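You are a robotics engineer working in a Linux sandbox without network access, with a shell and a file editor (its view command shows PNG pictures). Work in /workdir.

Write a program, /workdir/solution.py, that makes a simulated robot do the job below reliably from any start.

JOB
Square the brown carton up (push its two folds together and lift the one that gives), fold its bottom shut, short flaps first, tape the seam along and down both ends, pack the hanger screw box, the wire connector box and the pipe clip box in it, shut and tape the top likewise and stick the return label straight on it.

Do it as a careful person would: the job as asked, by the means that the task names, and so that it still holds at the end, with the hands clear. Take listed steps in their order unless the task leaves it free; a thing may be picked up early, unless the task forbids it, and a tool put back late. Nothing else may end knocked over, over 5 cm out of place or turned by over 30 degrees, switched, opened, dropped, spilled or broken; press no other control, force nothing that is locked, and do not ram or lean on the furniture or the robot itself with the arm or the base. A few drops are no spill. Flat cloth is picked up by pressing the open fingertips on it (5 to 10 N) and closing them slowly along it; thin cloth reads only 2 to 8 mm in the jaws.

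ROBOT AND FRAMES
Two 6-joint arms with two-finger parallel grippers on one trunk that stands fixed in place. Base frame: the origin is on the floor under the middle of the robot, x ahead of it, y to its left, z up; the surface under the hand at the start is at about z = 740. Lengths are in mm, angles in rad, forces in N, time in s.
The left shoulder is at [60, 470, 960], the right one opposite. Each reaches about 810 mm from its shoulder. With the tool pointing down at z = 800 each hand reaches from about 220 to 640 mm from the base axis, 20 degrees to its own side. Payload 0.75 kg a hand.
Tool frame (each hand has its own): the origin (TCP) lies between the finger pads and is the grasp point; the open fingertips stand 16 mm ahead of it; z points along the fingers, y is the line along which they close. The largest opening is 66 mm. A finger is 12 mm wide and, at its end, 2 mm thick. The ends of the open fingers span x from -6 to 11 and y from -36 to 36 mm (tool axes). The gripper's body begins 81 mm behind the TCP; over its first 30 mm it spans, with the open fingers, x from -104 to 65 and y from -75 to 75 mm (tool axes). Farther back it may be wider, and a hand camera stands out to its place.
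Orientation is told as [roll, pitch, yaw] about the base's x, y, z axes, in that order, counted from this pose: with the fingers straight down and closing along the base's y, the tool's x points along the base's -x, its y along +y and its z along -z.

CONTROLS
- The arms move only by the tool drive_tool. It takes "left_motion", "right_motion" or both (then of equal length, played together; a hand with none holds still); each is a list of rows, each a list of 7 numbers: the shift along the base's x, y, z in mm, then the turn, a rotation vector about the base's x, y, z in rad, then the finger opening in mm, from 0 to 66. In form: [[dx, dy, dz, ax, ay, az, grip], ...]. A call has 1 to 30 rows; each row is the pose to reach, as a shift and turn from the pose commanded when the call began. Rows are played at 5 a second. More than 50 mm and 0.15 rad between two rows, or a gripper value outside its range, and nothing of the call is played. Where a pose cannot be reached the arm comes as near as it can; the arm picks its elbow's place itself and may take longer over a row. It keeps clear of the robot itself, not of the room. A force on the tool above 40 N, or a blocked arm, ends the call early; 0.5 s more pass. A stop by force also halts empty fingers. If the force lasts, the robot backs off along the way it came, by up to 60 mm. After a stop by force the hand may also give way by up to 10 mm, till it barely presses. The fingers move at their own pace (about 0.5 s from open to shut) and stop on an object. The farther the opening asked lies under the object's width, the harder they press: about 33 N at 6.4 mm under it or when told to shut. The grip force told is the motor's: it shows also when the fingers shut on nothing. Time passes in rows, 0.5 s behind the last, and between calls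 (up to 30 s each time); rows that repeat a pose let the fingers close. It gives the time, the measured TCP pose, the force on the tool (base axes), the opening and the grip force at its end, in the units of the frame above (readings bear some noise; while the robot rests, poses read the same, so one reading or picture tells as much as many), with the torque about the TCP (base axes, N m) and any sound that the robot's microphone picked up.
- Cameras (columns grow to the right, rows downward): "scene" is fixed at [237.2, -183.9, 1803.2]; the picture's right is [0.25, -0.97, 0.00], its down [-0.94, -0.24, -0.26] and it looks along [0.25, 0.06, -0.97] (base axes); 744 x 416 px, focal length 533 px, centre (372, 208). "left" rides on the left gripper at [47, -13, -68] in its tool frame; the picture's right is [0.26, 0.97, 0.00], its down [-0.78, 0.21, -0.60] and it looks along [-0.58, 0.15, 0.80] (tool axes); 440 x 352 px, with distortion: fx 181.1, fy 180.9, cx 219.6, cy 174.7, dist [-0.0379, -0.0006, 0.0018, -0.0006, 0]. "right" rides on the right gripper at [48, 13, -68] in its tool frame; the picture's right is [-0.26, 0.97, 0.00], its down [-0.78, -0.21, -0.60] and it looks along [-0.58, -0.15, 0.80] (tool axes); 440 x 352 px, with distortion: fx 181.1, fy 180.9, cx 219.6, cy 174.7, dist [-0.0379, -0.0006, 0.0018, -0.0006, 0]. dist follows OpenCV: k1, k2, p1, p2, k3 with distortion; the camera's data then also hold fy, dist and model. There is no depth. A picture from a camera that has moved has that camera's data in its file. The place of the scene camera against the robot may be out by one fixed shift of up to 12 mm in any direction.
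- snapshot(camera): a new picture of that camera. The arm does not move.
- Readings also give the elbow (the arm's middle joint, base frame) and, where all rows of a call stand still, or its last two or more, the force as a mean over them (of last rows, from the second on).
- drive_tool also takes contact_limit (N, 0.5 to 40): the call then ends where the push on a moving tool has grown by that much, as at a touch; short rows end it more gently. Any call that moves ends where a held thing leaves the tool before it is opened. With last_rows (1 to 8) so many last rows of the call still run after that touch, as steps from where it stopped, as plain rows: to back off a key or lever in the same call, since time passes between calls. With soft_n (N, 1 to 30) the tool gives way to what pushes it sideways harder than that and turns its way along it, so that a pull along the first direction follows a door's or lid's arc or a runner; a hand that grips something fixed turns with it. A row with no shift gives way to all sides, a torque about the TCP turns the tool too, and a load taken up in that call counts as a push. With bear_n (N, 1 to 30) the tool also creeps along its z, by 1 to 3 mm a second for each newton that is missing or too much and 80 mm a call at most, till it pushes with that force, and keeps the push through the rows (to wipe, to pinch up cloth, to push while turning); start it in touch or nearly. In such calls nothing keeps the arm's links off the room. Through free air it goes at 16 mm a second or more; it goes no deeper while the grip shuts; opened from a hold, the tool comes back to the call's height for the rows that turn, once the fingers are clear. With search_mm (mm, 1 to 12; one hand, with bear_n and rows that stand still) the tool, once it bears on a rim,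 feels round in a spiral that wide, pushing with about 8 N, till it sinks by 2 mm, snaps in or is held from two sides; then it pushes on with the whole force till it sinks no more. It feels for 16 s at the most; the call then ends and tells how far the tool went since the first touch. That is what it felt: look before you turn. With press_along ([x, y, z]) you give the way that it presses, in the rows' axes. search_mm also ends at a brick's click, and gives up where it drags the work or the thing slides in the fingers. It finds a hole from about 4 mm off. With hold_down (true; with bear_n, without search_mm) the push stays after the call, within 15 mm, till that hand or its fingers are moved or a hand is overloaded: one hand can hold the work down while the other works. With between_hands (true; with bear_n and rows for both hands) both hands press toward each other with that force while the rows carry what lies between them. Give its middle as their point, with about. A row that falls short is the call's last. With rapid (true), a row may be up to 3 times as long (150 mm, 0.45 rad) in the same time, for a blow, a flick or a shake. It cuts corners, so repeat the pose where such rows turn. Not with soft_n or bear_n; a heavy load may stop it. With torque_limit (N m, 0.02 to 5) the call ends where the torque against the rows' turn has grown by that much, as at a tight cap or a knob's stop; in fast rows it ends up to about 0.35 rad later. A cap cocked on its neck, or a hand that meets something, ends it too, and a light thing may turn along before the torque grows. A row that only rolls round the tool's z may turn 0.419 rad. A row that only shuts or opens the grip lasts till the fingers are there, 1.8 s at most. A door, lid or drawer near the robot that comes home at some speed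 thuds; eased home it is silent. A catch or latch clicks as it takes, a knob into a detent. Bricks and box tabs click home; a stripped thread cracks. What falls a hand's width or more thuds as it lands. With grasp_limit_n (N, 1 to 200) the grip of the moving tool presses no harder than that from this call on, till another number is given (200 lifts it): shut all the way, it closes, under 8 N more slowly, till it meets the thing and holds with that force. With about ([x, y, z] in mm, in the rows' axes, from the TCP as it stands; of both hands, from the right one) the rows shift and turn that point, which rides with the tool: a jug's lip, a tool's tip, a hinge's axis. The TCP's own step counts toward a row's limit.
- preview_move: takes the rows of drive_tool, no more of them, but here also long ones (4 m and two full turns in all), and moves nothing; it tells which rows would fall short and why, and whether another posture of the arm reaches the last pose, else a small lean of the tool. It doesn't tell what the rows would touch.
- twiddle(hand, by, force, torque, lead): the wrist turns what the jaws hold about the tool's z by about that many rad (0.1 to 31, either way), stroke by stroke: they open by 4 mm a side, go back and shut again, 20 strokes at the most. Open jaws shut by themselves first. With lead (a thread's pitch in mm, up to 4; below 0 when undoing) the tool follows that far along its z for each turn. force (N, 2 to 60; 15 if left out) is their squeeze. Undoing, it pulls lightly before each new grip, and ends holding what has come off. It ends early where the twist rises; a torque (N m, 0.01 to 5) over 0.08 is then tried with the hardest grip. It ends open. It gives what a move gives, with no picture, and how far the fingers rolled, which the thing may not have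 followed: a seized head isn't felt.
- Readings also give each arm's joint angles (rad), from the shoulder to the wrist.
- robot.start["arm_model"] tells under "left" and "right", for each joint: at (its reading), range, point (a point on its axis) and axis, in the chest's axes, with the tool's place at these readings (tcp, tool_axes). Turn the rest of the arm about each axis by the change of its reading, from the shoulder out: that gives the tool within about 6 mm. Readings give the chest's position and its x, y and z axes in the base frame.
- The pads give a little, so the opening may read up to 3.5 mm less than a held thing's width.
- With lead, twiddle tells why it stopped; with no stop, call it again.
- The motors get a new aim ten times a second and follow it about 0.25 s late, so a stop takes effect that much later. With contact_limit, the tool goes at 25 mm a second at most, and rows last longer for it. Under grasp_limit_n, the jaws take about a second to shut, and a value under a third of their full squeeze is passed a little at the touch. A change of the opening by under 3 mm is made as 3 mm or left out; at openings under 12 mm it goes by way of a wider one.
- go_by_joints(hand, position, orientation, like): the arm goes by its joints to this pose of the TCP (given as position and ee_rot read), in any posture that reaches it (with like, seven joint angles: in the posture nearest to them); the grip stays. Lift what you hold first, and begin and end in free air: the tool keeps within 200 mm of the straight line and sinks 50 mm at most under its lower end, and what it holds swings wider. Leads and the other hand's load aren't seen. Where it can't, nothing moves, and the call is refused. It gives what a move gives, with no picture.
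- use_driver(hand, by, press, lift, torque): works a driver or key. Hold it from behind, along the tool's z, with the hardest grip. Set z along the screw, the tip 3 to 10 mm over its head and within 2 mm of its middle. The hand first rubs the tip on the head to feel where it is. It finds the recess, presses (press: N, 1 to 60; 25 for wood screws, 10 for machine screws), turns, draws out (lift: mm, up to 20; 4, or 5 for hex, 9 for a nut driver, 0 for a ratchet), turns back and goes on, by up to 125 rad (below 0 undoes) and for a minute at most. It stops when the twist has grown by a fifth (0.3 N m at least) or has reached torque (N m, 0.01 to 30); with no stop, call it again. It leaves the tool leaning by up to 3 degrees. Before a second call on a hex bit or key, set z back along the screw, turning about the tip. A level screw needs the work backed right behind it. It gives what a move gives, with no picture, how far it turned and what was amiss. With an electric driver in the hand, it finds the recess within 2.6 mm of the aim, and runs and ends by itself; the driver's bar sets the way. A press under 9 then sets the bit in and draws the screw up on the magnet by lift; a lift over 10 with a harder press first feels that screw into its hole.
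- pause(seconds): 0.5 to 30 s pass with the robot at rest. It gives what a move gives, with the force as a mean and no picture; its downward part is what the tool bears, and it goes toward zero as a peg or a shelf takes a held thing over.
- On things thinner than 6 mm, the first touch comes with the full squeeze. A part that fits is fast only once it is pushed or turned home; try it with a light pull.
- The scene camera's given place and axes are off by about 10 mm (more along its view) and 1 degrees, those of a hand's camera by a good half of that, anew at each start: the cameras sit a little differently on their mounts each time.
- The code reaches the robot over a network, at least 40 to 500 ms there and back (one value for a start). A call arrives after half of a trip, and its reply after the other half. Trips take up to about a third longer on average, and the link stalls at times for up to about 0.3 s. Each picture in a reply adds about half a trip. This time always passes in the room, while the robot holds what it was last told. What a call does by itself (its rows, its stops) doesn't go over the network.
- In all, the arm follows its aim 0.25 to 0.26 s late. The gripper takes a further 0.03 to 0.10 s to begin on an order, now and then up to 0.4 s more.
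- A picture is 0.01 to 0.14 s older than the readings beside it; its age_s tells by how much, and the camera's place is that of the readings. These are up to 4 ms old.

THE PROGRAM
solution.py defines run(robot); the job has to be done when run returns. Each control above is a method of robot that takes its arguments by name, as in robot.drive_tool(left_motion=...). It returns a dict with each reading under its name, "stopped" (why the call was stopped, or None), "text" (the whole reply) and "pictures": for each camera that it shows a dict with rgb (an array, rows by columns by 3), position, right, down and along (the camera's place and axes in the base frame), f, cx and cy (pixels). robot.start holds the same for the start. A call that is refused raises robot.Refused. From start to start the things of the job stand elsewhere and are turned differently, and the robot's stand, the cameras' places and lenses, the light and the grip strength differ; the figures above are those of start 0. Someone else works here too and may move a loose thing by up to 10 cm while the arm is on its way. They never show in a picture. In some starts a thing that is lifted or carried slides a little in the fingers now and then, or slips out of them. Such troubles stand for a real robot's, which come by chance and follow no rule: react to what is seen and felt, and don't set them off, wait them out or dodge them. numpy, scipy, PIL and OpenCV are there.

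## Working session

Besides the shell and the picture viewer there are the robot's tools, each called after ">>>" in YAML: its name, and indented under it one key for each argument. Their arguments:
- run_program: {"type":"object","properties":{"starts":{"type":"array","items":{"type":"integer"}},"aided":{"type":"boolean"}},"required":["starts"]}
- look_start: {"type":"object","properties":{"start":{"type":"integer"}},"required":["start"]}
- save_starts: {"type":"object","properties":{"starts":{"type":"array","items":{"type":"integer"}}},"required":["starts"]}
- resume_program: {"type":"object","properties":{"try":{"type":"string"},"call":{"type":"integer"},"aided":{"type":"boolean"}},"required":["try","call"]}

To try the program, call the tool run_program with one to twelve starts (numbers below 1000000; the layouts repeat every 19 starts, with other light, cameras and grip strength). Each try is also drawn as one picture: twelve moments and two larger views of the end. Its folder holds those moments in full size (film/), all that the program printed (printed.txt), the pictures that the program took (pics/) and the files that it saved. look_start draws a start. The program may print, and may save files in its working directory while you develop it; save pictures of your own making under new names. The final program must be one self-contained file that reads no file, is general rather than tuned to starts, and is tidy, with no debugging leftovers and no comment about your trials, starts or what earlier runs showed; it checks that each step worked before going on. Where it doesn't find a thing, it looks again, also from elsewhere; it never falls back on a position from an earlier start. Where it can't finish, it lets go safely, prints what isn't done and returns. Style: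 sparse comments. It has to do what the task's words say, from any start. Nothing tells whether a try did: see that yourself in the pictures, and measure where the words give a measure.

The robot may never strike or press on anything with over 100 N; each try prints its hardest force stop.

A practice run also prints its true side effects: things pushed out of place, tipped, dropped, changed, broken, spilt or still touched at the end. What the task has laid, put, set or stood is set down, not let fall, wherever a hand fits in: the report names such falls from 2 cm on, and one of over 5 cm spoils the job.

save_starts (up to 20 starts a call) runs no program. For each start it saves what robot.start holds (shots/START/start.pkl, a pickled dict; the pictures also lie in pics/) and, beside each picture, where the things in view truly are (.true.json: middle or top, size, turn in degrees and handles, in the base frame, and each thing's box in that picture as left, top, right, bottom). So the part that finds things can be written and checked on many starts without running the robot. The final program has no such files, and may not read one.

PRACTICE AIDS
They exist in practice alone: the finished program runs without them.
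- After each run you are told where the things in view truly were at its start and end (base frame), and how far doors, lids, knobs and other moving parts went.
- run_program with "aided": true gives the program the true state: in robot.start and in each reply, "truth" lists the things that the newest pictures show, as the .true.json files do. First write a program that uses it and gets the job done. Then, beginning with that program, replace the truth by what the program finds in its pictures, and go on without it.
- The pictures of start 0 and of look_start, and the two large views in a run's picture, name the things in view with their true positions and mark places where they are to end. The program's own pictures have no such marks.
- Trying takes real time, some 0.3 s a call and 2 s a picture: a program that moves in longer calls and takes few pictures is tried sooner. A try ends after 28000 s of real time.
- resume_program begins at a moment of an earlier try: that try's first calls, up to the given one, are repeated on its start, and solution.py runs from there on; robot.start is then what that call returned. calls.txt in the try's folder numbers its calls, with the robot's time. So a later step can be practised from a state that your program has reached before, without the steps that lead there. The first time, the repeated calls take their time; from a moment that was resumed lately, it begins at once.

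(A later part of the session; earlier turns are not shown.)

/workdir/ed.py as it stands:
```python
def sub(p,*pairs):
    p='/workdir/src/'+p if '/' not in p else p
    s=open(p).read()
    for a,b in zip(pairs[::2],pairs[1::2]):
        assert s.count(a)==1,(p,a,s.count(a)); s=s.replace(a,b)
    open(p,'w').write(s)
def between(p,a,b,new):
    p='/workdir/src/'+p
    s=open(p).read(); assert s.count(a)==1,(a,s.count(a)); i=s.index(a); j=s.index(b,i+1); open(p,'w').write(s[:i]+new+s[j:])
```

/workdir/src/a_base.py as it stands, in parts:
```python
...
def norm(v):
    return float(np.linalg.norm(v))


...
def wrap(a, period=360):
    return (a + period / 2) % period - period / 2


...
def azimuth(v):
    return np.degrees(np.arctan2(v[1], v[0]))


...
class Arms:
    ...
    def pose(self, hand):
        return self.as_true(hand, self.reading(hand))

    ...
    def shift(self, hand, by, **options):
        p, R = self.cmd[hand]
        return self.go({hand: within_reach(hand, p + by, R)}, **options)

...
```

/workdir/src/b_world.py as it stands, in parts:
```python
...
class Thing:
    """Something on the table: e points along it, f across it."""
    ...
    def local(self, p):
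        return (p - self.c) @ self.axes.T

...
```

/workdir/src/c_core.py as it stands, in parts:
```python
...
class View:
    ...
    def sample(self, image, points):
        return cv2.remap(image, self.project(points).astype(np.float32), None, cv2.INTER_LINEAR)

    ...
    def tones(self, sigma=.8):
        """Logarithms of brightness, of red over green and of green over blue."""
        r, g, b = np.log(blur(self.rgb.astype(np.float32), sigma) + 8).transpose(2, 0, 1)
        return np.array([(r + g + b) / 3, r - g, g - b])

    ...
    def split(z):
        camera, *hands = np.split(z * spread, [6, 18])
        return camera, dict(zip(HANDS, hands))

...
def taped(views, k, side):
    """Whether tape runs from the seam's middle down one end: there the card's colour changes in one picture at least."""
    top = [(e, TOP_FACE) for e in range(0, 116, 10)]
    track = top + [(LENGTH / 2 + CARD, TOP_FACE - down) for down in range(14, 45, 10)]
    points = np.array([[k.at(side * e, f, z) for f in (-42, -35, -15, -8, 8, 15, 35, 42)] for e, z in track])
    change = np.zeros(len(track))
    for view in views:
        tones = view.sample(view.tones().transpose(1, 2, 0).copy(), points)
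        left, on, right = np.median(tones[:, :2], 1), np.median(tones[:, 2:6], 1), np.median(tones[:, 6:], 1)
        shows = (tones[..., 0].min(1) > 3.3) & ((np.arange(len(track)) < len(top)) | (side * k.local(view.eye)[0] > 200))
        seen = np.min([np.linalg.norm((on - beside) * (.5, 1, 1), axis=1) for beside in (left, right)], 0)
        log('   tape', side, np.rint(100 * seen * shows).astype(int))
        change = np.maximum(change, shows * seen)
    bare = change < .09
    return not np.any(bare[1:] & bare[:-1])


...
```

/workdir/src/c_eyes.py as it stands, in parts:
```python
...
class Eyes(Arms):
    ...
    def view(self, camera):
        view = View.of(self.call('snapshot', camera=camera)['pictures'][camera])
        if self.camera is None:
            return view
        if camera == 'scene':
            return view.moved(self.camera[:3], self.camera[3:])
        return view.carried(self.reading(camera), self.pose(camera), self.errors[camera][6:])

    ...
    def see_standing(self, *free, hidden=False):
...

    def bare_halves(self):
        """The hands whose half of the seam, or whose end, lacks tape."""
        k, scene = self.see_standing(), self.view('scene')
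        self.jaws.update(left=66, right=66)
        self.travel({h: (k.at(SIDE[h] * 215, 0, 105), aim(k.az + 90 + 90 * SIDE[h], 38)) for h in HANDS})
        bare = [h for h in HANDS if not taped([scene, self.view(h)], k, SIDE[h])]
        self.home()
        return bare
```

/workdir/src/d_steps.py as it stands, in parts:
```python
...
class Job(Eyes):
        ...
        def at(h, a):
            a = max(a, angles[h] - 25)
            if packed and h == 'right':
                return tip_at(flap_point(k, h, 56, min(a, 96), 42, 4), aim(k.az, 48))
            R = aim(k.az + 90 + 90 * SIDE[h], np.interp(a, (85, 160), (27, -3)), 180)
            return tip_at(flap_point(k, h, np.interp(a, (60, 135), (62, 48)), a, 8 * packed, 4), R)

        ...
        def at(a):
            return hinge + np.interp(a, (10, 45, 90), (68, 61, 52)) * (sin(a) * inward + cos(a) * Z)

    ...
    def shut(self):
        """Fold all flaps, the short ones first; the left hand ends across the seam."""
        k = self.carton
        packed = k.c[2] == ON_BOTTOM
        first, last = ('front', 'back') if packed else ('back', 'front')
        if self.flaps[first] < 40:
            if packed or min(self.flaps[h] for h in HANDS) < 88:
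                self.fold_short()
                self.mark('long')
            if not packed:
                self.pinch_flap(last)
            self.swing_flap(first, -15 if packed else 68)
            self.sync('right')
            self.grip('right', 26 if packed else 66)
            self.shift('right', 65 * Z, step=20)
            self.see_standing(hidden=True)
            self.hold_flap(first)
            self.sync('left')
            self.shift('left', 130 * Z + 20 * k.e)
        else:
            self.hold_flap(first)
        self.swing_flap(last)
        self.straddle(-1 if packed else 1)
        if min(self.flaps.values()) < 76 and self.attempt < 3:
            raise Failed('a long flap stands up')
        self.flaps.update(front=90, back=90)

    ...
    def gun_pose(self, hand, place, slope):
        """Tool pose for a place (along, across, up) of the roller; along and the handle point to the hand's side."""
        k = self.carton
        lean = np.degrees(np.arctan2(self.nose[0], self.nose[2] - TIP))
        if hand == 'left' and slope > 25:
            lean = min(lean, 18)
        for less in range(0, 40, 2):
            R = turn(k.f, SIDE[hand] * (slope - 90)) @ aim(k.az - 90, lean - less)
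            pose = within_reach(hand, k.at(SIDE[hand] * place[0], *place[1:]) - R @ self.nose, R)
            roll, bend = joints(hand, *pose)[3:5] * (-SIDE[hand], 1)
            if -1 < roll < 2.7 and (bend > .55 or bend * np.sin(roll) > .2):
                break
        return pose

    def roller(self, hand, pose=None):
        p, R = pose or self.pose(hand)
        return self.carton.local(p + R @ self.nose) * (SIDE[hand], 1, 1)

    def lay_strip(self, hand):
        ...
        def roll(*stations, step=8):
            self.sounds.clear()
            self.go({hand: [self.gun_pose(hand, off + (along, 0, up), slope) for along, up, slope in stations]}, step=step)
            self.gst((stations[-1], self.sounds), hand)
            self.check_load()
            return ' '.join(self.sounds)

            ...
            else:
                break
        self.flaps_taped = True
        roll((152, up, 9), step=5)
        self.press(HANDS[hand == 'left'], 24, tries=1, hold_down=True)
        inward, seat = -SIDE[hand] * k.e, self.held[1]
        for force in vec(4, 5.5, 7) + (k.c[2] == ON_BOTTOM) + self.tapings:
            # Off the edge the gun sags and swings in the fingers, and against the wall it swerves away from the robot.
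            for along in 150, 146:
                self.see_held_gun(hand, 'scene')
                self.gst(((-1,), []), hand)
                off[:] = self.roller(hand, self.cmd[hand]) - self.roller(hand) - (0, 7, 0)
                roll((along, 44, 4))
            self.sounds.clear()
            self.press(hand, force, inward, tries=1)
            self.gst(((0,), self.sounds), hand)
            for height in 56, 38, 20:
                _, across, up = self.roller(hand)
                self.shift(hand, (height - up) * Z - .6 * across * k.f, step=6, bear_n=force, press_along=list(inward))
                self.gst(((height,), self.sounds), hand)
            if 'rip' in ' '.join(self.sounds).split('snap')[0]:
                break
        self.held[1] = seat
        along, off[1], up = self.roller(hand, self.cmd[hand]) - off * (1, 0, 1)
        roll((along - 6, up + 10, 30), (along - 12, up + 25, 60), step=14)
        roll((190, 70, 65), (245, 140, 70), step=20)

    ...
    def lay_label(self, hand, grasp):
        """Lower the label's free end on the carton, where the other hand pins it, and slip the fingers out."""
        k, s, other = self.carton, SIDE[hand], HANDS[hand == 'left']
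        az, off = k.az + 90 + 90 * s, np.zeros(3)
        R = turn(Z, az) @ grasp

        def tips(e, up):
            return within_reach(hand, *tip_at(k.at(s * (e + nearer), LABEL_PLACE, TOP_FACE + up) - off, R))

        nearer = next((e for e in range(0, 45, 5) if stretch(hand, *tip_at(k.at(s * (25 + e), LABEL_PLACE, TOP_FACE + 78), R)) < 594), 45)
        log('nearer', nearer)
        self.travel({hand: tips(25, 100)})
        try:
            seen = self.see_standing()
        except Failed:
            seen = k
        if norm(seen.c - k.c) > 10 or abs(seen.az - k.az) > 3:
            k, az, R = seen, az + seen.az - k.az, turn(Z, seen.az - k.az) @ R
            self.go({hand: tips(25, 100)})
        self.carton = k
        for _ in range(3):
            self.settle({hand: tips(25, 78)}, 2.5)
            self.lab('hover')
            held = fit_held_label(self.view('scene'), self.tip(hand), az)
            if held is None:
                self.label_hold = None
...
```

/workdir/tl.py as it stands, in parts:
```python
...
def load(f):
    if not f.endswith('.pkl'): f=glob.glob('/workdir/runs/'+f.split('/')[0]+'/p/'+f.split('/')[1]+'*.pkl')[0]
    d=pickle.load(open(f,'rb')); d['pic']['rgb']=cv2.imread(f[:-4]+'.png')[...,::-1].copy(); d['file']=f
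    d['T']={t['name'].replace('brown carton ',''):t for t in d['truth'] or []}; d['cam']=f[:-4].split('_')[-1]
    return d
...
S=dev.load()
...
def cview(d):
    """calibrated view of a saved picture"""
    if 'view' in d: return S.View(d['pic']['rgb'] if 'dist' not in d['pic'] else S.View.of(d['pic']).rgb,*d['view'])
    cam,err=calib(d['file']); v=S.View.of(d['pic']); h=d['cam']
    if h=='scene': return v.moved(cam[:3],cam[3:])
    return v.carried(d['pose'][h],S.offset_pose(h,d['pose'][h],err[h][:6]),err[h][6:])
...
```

```bash
cd /workdir; cat > /tmp/e1.py <<'EOF'
from ed import *
D='d_steps.py'
sub('c_core.py',"for down in range(14, 45, 10)]","for down in range(13, 38, 8)]",
"""    points = np.array([[k.at(side * e, f, z) for f in (-42, -35, -15, -8, 8, 15, 35, 42)] for e, z in track])""",
"""    points = np.array([[k.at(side * e, f, z) for f in (-42, -38, -34, -15, -11, -7, 7, 11, 15, 34, 38, 42)] for e, z in track])""",
"""        left, on, right = np.median(tones[:, :2], 1), np.median(tones[:, 2:6], 1), np.median(tones[:, 6:], 1)
        shows = (tones[..., 0].min(1) > 3.3) & ((np.arange(len(track)) < len(top)) | (side * k.local(view.eye)[0] > 200))""",
"""        left, on, right = np.median(tones[:, :3], 1), np.median(tones[:, 3:9], 1), np.median(tones[:, 9:], 1)
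        shows = (tones[..., 0].min(1) > 3) & ((np.arange(len(track)) < len(top)) | (view.eye[2] < k.c[2] + 300))""",
"tones = view.sample(view.tones().transpose","tones = view.sample(view.tones(1.2).transpose",
"    bare = change < .09\n","    bare = change < np.where(np.arange(len(track)) < len(top), .09, .06)\n")
sub(D,"""            if -1 < roll < 2.7 and (bend > .55 or bend * np.sin(roll) > .2):
""","""            cramped = slope < 12 and norm((pose[0] - WRIST * R[:, 2] - SHOULDER[hand])[:2]) < 185 and less < 16
            if -1 < roll < 2.7 and (bend > .55 or bend * np.sin(roll) > .2) and not cramped:
""",
"roll((along, 44, 4))","roll((along, 32, 4))",
"for height in 56, 38, 20:","for height in 42, 24, 8:",
"""            if 'rip' in ' '.join(self.sounds).split('snap')[0]:
                break
""","""            if 'rip' in ' '.join(self.sounds).split('snap')[0] and self.roller(hand)[2] < 24:
                break
""",
"""            for along in 150, 146:
""","""            for along in 156, 146:
""",
"""            self.shift('right', 65 * Z, step=20)
            self.see_standing(hidden=True)
""","""            self.shift('right', 65 * Z, step=20)
            self.glance()
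""",
"""        try:
            seen = self.see_standing()
        except Failed:
            seen = k
""","""        seen = self.glance(False)
""",
"""        nearer = next((e for e in range(0, 45, 5) if stretch""","""        # The hand's body has to clear the carton's end, and the arm has to reach.
        clear = round(abs(wrap(azimuth(R[:, 2]) - az)) * .75)
        nearer = next((e for e in range(clear, 45, 5) if stretch""")
sub('c_eyes.py',"""    def bare_halves(self):""","""    def glance(self, hidden=True):
        \"\"\"Look at the standing carton; where the arms hide it, it is taken to stand as it did.\"\"\"
        try:
            return self.see_standing(hidden=hidden)
        except Failed:
            return self.carton

    def bare_halves(self):""")
EOF
PYTHONPATH=.:$PYTHONPATH python3 /tmp/e1.py; cat > ttape.py <<'EOF'
from tl import *
import sys
rows=[]
S.log=lambda *a: rows.append(a[-1])
W=[]
for run in sorted(sum((glob.glob(f'/workdir/runs/{r}_start*') for r in sys.argv[1:]),[])):
    txt=run.split('start')[1]
    for f in sorted(glob.glob(run+'/p/*_left.pkl')+glob.glob(run+'/p/*_right.pkl')):
        d=pickle.load(open(f,'rb'))
        if 'bare_halves' not in d['who']: continue
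        d=load(f); v=cview(d); k=S.Thing(*d['carton']); S.taped([v],k,S.SIDE[d['cam']]); w=rows[-1][12:]; W.append(w)
        if w.min()<9: txt+=f" {d['cam'][0]}{f.split('/')[-1][:4]}{w}"
    print(txt)
W=np.array(W); print(np.bincount(np.minimum(W.ravel(),15)))
EOF
python3 ttape.py 135 139
```

```text
88
89
90 l0731[13 10  9  8] l0761[11  9 10  8]
91 r0685[1 1 0 0] r0696[1 1 1 0] r0763[1 1 0 1] r0774[1 1 1 1] r0839[1 1 0 1] r0850[1 1 0 1] r0917[1 1 0 0]
92
93 l0364[3 3 3 2] r0365[ 2  7 38 41] l0391[3 1 1 1] r0392[ 1 17 38 41] l0493[22  7  2  2] r0494[ 0 22 35 40] l0504[22  7  1  3] r0505[ 1 24 38 40] r0601[ 2 31 38 40]
94 r0377[2 1 2 1] l0860[15 13 11  8]
95 r0661[2 2 2 1] r0672[2 1 1 2]
96 r0360[1 1 1 3] r0371[1 2 1 4] r0439[2 2 1 4] r0450[2 1 2 4]
97
98
99 r0735[2 1 1 1] r0746[1 1 1 1] r0814[49 31  1  0] r0825[47 35  1  1] r0892[48 39  1  1] r0903[49 29  1  0]
100 r0789[44 33  2  0] r0818[43 36  1  1] r0909[43 29  1  1] r0920[44 33  1  1]
101 l0920[2 2 2 1] r0921[48 22  1  1] l0931[2 1 2 2] r0932[48 24  2  1] l0948[2 1 1 1] r0949[48 23  2  1] r1110[48 25  2  1]
102 l0475[21 16 10  8] l0830[20 13  2  1] l0841[19  9  1  1]
103 l0865[14  9  3  3] l0876[13  6  3  4] l1004[11 10  9  8] l1015[12 10  9  8] l1143[11  9  9  8] l1154[12  9  9  8] l1282[12  9  9  8]
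104 r0468[0 1 1 1] r0479[1 1 1 1] r0946[46 29  1  1] r0975[46 21  0  1]
105 l0797[19 11  2  3] l0808[20 14  2  1]
106 r0812[44 24  1  2] r0841[42 19  1  2]
107
108 r0412[45 32  1  1] r0423[44 30  1  1] r0885[47 42  1  1] r0896[46 43  1  1] r0989[47 42  1  1] r1000[46 43  1  1] r1093[47 42  1  1] r1104[48 43  1  0] r1197[46 43  1  1]
109 l0819[11 11 11  8] l0830[13 11  8  8]
110
111 r0494[2 2 2 1] r0521[1 1 3 3] l1010[2 1 1 3] l1037[1 2 1 2]
[ 15 107  40  13   4   0   1   3  12  15  22  59  62  52  26 385]
```

```bash
cd /workdir && ls && cat build.py && wc -l src/*.py && cat solution.py
```

```text
__pycache__
aid.py
aided.py
build.py
cfg.py
cfg_pre.py
dev.py
ed.py
fake.py
last.sh
lg.sh
lgs.sh
lib.py
lk.py
maps.py
mont.py
old
pics
resume.txt
rng.sh
runs
shots
slides.py
sm.sh
solution.py
src
src_bak_0300
src_bak_0700
src_bak_1530
src_bak_1800
src_bak_2100
src_bak_2330
start0
strips.py
t1.py
t2.py
t3.py
t4.py
tape.sh
tbox.py
tbp.py
tcal.py
tcal2.py
tcal3.py
tcarry.py
tdepth.py
tdraw.py
tedge.py
tf.py
tfin.py
tfit.py
tflap.py
tgrip.py
tgun.py
tl.py
tlay.py
tls.py
tmarg.py
tplan.py
tsmall.py
tsnd.py
tsq.py
tt.py
ttape.py
twall.py
twhere.py
v
wall.py
wallpics.py
"""Concatenate src into one file, without the debugging lines."""
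import re,glob,sys,ast
text='\n\n'.join(open(f).read() for f in sorted(glob.glob('/workdir/src/[a-z]_*.py')))
out=[l for l in text.split('\n') if not re.match(r'\s*(log|self\.(mark|gst|gpose|lab))\(',l)]
text='\n'.join(out); ast.parse(text)
assert not re.search(r'\b(log|mark|gst|gpose|lab|I)\(',text.replace('np.log(','')), re.findall(r'.*\b(?:log|mark|gst|gpose|lab|I)\(.*',text.replace('np.log(',''))
open(sys.argv[1],'w').write(text); print(len(out),'lines')
   301 src/a_base.py
   152 src/b_world.py
   544 src/c_core.py
   172 src/c_eyes.py
  1107 src/d_steps.py
     9 src/e_run.py
  2285 total
import sys
sys.path.insert(0, '/workdir')
from dev import run
```

```bash
cd /workdir && cp solution.py stub_solution.py && cat src/a_base.py src/e_run.py
```

```text
"""Erect, tape, pack, shut and label a carton with two arms (mm, degrees, N)."""
import itertools
import math

import cv2
import numpy as np
from scipy.optimize import least_squares

X, Y, Z = np.eye(3)
HANDS = ('left', 'right')
SIDE = {'left': 1, 'right': -1}
DOWN = np.diag([-1., 1, -1])
TABLE = 740.
TIP, WRIST = 16., 199.7
UPPER, FORE, CRANK = np.hypot(300, 60), 300., np.arctan2(60, 300)
RANGE = np.array([[-3.05, 3.05], [-1.81, 1.22], [.04, 3.1], [-3.05, 3.05], [.1, 2.19], [-3.05, 3.05]])
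SHOULDER = {h: np.array([60., 470 * SIDE[h], 960]) for h in HANDS}


class Failed(Exception):
    """A step that did not work out."""


# ---------------------------------------------------------------- geometry

def vec(*a):
    return np.array(a, float)


def norm(v):
    return float(np.linalg.norm(v))


def unit(v):
    return v / np.linalg.norm(v)


def sin(a):
    return np.sin(np.radians(a))


def cos(a):
    return np.cos(np.radians(a))


def wrap(a, period=360):
    return (a + period / 2) % period - period / 2


def heading(a):
    return vec(cos(a), sin(a), 0)


def azimuth(v):
    return np.degrees(np.arctan2(v[1], v[0]))


def level(p, z):
    return vec(p[0], p[1], z)


def rotation(v):
    return cv2.Rodrigues(np.array(v, float))[0]


def turn(axis, a):
    return rotation(axis * np.radians(a))


def rotvec(R):
    v = vec(R[2, 1] - R[1, 2], R[0, 2] - R[2, 0], R[1, 0] - R[0, 1]) / 2
    s, c = norm(v), (np.trace(R) - 1) / 2
    return v * np.arctan2(s, c) / s if s > 1e-9 else cv2.Rodrigues(R)[0].ravel()


def aim(az, tilt, roll=0):
    """Tool that points down, swung up by tilt toward az; at roll 0 its camera is underneath."""
    return turn(Z, az) @ turn(-Y, tilt) @ DOWN @ turn(Z, roll)


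def tip_at(p, R):
    return p - TIP * R[:, 2], R


def joints(hand, p, R):
    """Joint angles for a tool pose; a pose too far away gets the stretched arm."""
    w = p - WRIST * R[:, 2] - SHOULDER[hand]
    d = np.clip(norm(w), 30, UPPER + FORE - .01)
    waist, rise = np.arctan2(w[1], w[0]), np.arctan2(norm(w[:2]), w[2])
    upper = rise - np.arccos((d * d + UPPER ** 2 - FORE ** 2) / (2 * d * UPPER)) - CRANK
    fore = rise + np.arccos((d * d + FORE ** 2 - UPPER ** 2) / (2 * d * FORE))
    M = (rotation(Z * waist) @ rotation(Y * fore)).T @ R
    return vec(waist, upper, fore - upper, np.arctan2(M[1, 2], M[0, 2]),
               np.arccos(np.clip(M[2, 2], -1, 1)), np.arctan2(M[2, 1], -M[2, 0]))


def tool_pose(hand, q):
    p, R = SHOULDER[hand], np.eye(3)
    links = (0 * Z, vec(60, 0, 300), FORE * Z, 0 * Z, 0 * Z, WRIST * Z)
    for axis, link, a in zip((Z, Y, Y, Z, Y, Z), links, q):
        R = R @ rotation(axis * a)
        p = p + R @ link
    return p, R


def offset_pose(hand, pose, offsets):
    """The pose with every joint turned on by its offset."""
    q = joints(hand, *pose)
    (p0, R0), (p1, R1) = tool_pose(hand, q), tool_pose(hand, q + offsets)
    return pose[0] + p1 - p0, R1 @ R0.T @ pose[1]


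def stretch(hand, p, R):
    return norm(p - WRIST * R[:, 2] - SHOULDER[hand])


def reaches(hand, p, R, limit=592):
    q = joints(hand, p, R)
    return stretch(hand, p, R) < limit and np.all(q > RANGE[:, 0] + .06) and np.all(q < RANGE[:, 1] - .06)


def within_reach(hand, p, R, limit=596):
    """The pose, drawn level toward the shoulder as far as the arm needs."""
    w = p - WRIST * R[:, 2] - SHOULDER[hand]
    over = norm(w[:2]) - np.sqrt(max(limit ** 2 - w[2] ** 2, 0))
    return p - max(over, 0) * unit(level(w, 0)), R


def blend(a, b, t):
    return a[0] + t * (b[0] - a[0]), rotation(t * rotvec(b[1] @ a[1].T)) @ a[1]


def row_count(a, b, step, swing):
    return max(1, int(np.ceil(max(norm(b[0] - a[0]) / step, norm(rotvec(b[1] @ a[1].T)) / swing))))


# ---------------------------------------------------------------- moving

HOME = {'left': (vec(290, 470, 1090), DOWN), 'right': (vec(260, -570, 1090), DOWN)}


class Arms:
    """Keeps track of the commanded poses and turns poses into rows; the joints' offsets are allowed for."""

    def __init__(self, robot):
        self.robot, self.read = robot, robot.start
        self.errors = {h: np.zeros(12) for h in HANDS}
        self.cmd = {h: self.pose(h) for h in HANDS}
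        self.jaws = {h: 66. for h in HANDS}
        self.sounds, self.unsure, self.stopped = [], set(), None

    def call(self, control, **args):
        reply = getattr(self.robot, control)(**args)
        if 'left_position' in reply:
            self.read = reply
        if reply.get('heard'):
            self.sounds.append(str(reply['heard']))
        return reply

    def wait(self, seconds):
        self.call('pause', seconds=seconds)

    def as_read(self, hand, pose):
        return offset_pose(hand, pose, -self.errors[hand][:6])

    def as_true(self, hand, pose):
        return offset_pose(hand, pose, self.errors[hand][:6])

    def reading(self, hand):
        r, p, y = self.read[hand + '_ee_rot']
        return vec(*self.read[hand + '_position']), rotation(Z * y) @ rotation(Y * p) @ rotation(X * r) @ DOWN

    def pose(self, hand):
        return self.as_true(hand, self.reading(hand))

    def tip(self, hand):
        p, R = self.pose(hand)
        return p + TIP * R[:, 2]

    def opening(self, hand):
        return self.read[hand + '_opening']

    def force(self, hand):
        return vec(*self.read[hand + '_ft_force'])

    def sync(self, *hands):
        for h in hands:
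            self.cmd[h] = self.pose(h)
            self.unsure.add(h)

    def play(self, paths, **options):
        """Drive through lists of read poses, one a row after the first; False if the robot stopped short."""
        now = {h: path[0] for h, path in paths.items()}
        for i in range(1, max(map(len, paths.values())), 30):
            part = {h: path[i:i + 30] for h, path in paths.items()}
            rows = {h + '_motion': [[*map(float, p - now[h][0]), *map(float, rotvec(R @ now[h][1].T)), float(self.jaws[h])]
                                    for p, R in part[h]] for h in part}
            reply = self.call('drive_tool', **rows, **options)
            self.stopped = reply['stopped']
            if self.stopped or any('out of reach' in key for key in reply):
                self.sync(*part)
                return False
            for h in part:
                p, R = part[h][-1]
                if 'bear_n' in options and 'between_hands' not in options:
                    d = unit(vec(*options['press_along']))
                    p = p + d * ((self.reading(h)[0] - p) @ d)
                    self.unsure.add(h)
                now[h] = p, R
                self.cmd[h] = self.as_true(h, now[h])
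        return True

    def go(self, ways, step=35, swing=.12, rest=0, **options):
        """Straight lines through the given poses of each hand, in step with each other."""
        ways = {h: [self.as_read(h, pose) for pose in [self.cmd[h]] + (way if isinstance(way, list) else [way])]
                for h, way in ways.items()}
        paths = {h: way[:1] for h, way in ways.items()}
        for k in range(1, max(len(way) for way in ways.values())):
            legs = {h: (way[min(k - 1, len(way) - 1)], way[min(k, len(way) - 1)]) for h, way in ways.items()}
            n = max(row_count(*leg, step, swing) for leg in legs.values())
            for h, leg in legs.items():
                paths[h] += [blend(*leg, j / n) for j in range(1, n + 1)]
        return self.play({h: path + path[-1:] * rest for h, path in paths.items()}, **options)

    def shift(self, hand, by, **options):
        p, R = self.cmd[hand]
        return self.go({hand: within_reach(hand, p + by, R)}, **options)

    def lift(self, hand, height):
        """Up, and in from full stretch, where the elbow's friction would read as a great force."""
        p, R = self.cmd[hand]
        return self.go({hand: within_reach(hand, p + height * Z, R, 562)}, step=20)

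    def travel(self, ways):
        """Through free air, evenly in the joints, so that no joint runs into its stop, but never sagging below the straight way."""
        paths = {}
        for h, way in ways.items():
            paths[h], a = [], joints(h, *self.cmd[h])
            wrist = vec(*self.read[h + '_joint angles'][4:]) * (-SIDE[h], 1, -SIDE[h])
            a[3:] = wrist + min((wrap(q - wrist, 2 * np.pi) for q in (a[3:], a[3:] * (1, -1, 1) + (np.pi, 0, np.pi))), key=norm)
            for goal in way if isinstance(way, list) else [way]:
                b = joints(h, *within_reach(h, *goal))
                fine = [tool_pose(h, a + t * (b - a)) for t in np.linspace(0, 1, 13)]
                n = max(row_count(u, v, 44 / 12, .135 / 12) for u, v in zip(fine, fine[1:]))
                for t in np.arange(1, n + 1) / n:
                    p, R = tool_pose(h, a + t * (b - a))
                    paths[h].append(within_reach(h, level(p, max(p[2], (1 - t) * fine[0][0][2] + t * fine[-1][0][2])), R, 600))
                a = b
        if not self.go(paths, step=49, swing=.148):
            raise Failed('an arm was stopped on its way')

    def home(self, *hands):
        self.travel({h: HOME[h] for h in hands or HANDS})
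        for h in self.unsure & set(hands or HANDS):
            self.call('go_by_joints', hand=h, position=list(HOME[h][0]), orientation=[0, 0, 0])
            self.cmd[h] = self.as_true(h, HOME[h])
            self.unsure.remove(h)

    def settle(self, goals, tolerance=2.5, tries=2):
        """Take out the lag of the soft joints."""
        for _ in range(tries):
            off = {h: goal[0] - self.pose(h)[0] for h, goal in goals.items()}
            if max(map(norm, off.values())) < tolerance:
                break
            self.go({h: within_reach(h, self.cmd[h][0] + off[h] * min(1, 30 / (norm(off[h]) + .1)),
                                     goals[h][1] @ self.pose(h)[1].T @ self.cmd[h][1], 603) for h in goals})

    def land(self, hand, p, R):
        """Come down to a pose from above, allowing for the lag that shows on the way."""
        self.go({hand: within_reach(hand, p + 36 * Z, R)}, step=22)
        for _ in range(2):
            off = p - self.pose(hand)[0]
            if norm(off) > 4:
                self.shift(hand, off, step=12)

    def grip(self, hand, width, force=200, rows=3):
        self.jaws[hand] = width
        self.go({hand: self.cmd[hand]}, rest=rows, grasp_limit_n=force)

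    def press(self, hand, force, along=-Z, tries=5, **options):
        """Creep until the tool bears on something with that force."""
        for _ in range(tries):
            before = self.pose(hand)[0]
            self.go({hand: self.cmd[hand]}, rest=9, bear_n=force, press_along=list(map(float, along)), **options)
            if (self.pose(hand)[0] - before) @ along < 2:
                return True
        return False

    def track(self, ways, lead=None, most=.18, **options):
        """Follow poses one call each, leading with the waist by as much as it lags."""
        lead = lead or dict.fromkeys(ways, 0.)
        for poses in zip(*ways.values()):
            goals = dict(zip(ways, poses))
            swung = {h: within_reach(h, SHOULDER[h] + rotation(Z * lead[h]) @ (p - SHOULDER[h]),
                                     rotation(Z * lead[h]) @ R, 602) for h, (p, R) in goals.items()}
            if not self.go(swung, **options):
                break
            for h, (p, R) in goals.items():
                arm = level(p - SHOULDER[h], 0)
                lead[h] = np.clip(lead[h] + .9 * (p - self.pose(h)[0]) @ np.cross(Z, arm) / (arm @ arm), -most, most)
        return lead
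def run(robot):
    job = Job(robot)
    steps = job.steps()
    for i, (_, *step) in enumerate(steps):
        if not job.persist(*step):
            job.give_up()
            print('Not done: ' + '; '.join(words for words, *_ in steps[i:]) + '.')
            return
    print('The carton is packed, taped and labelled.' + ' The tape gun is not back in its place.' * job.gun_lost)
```

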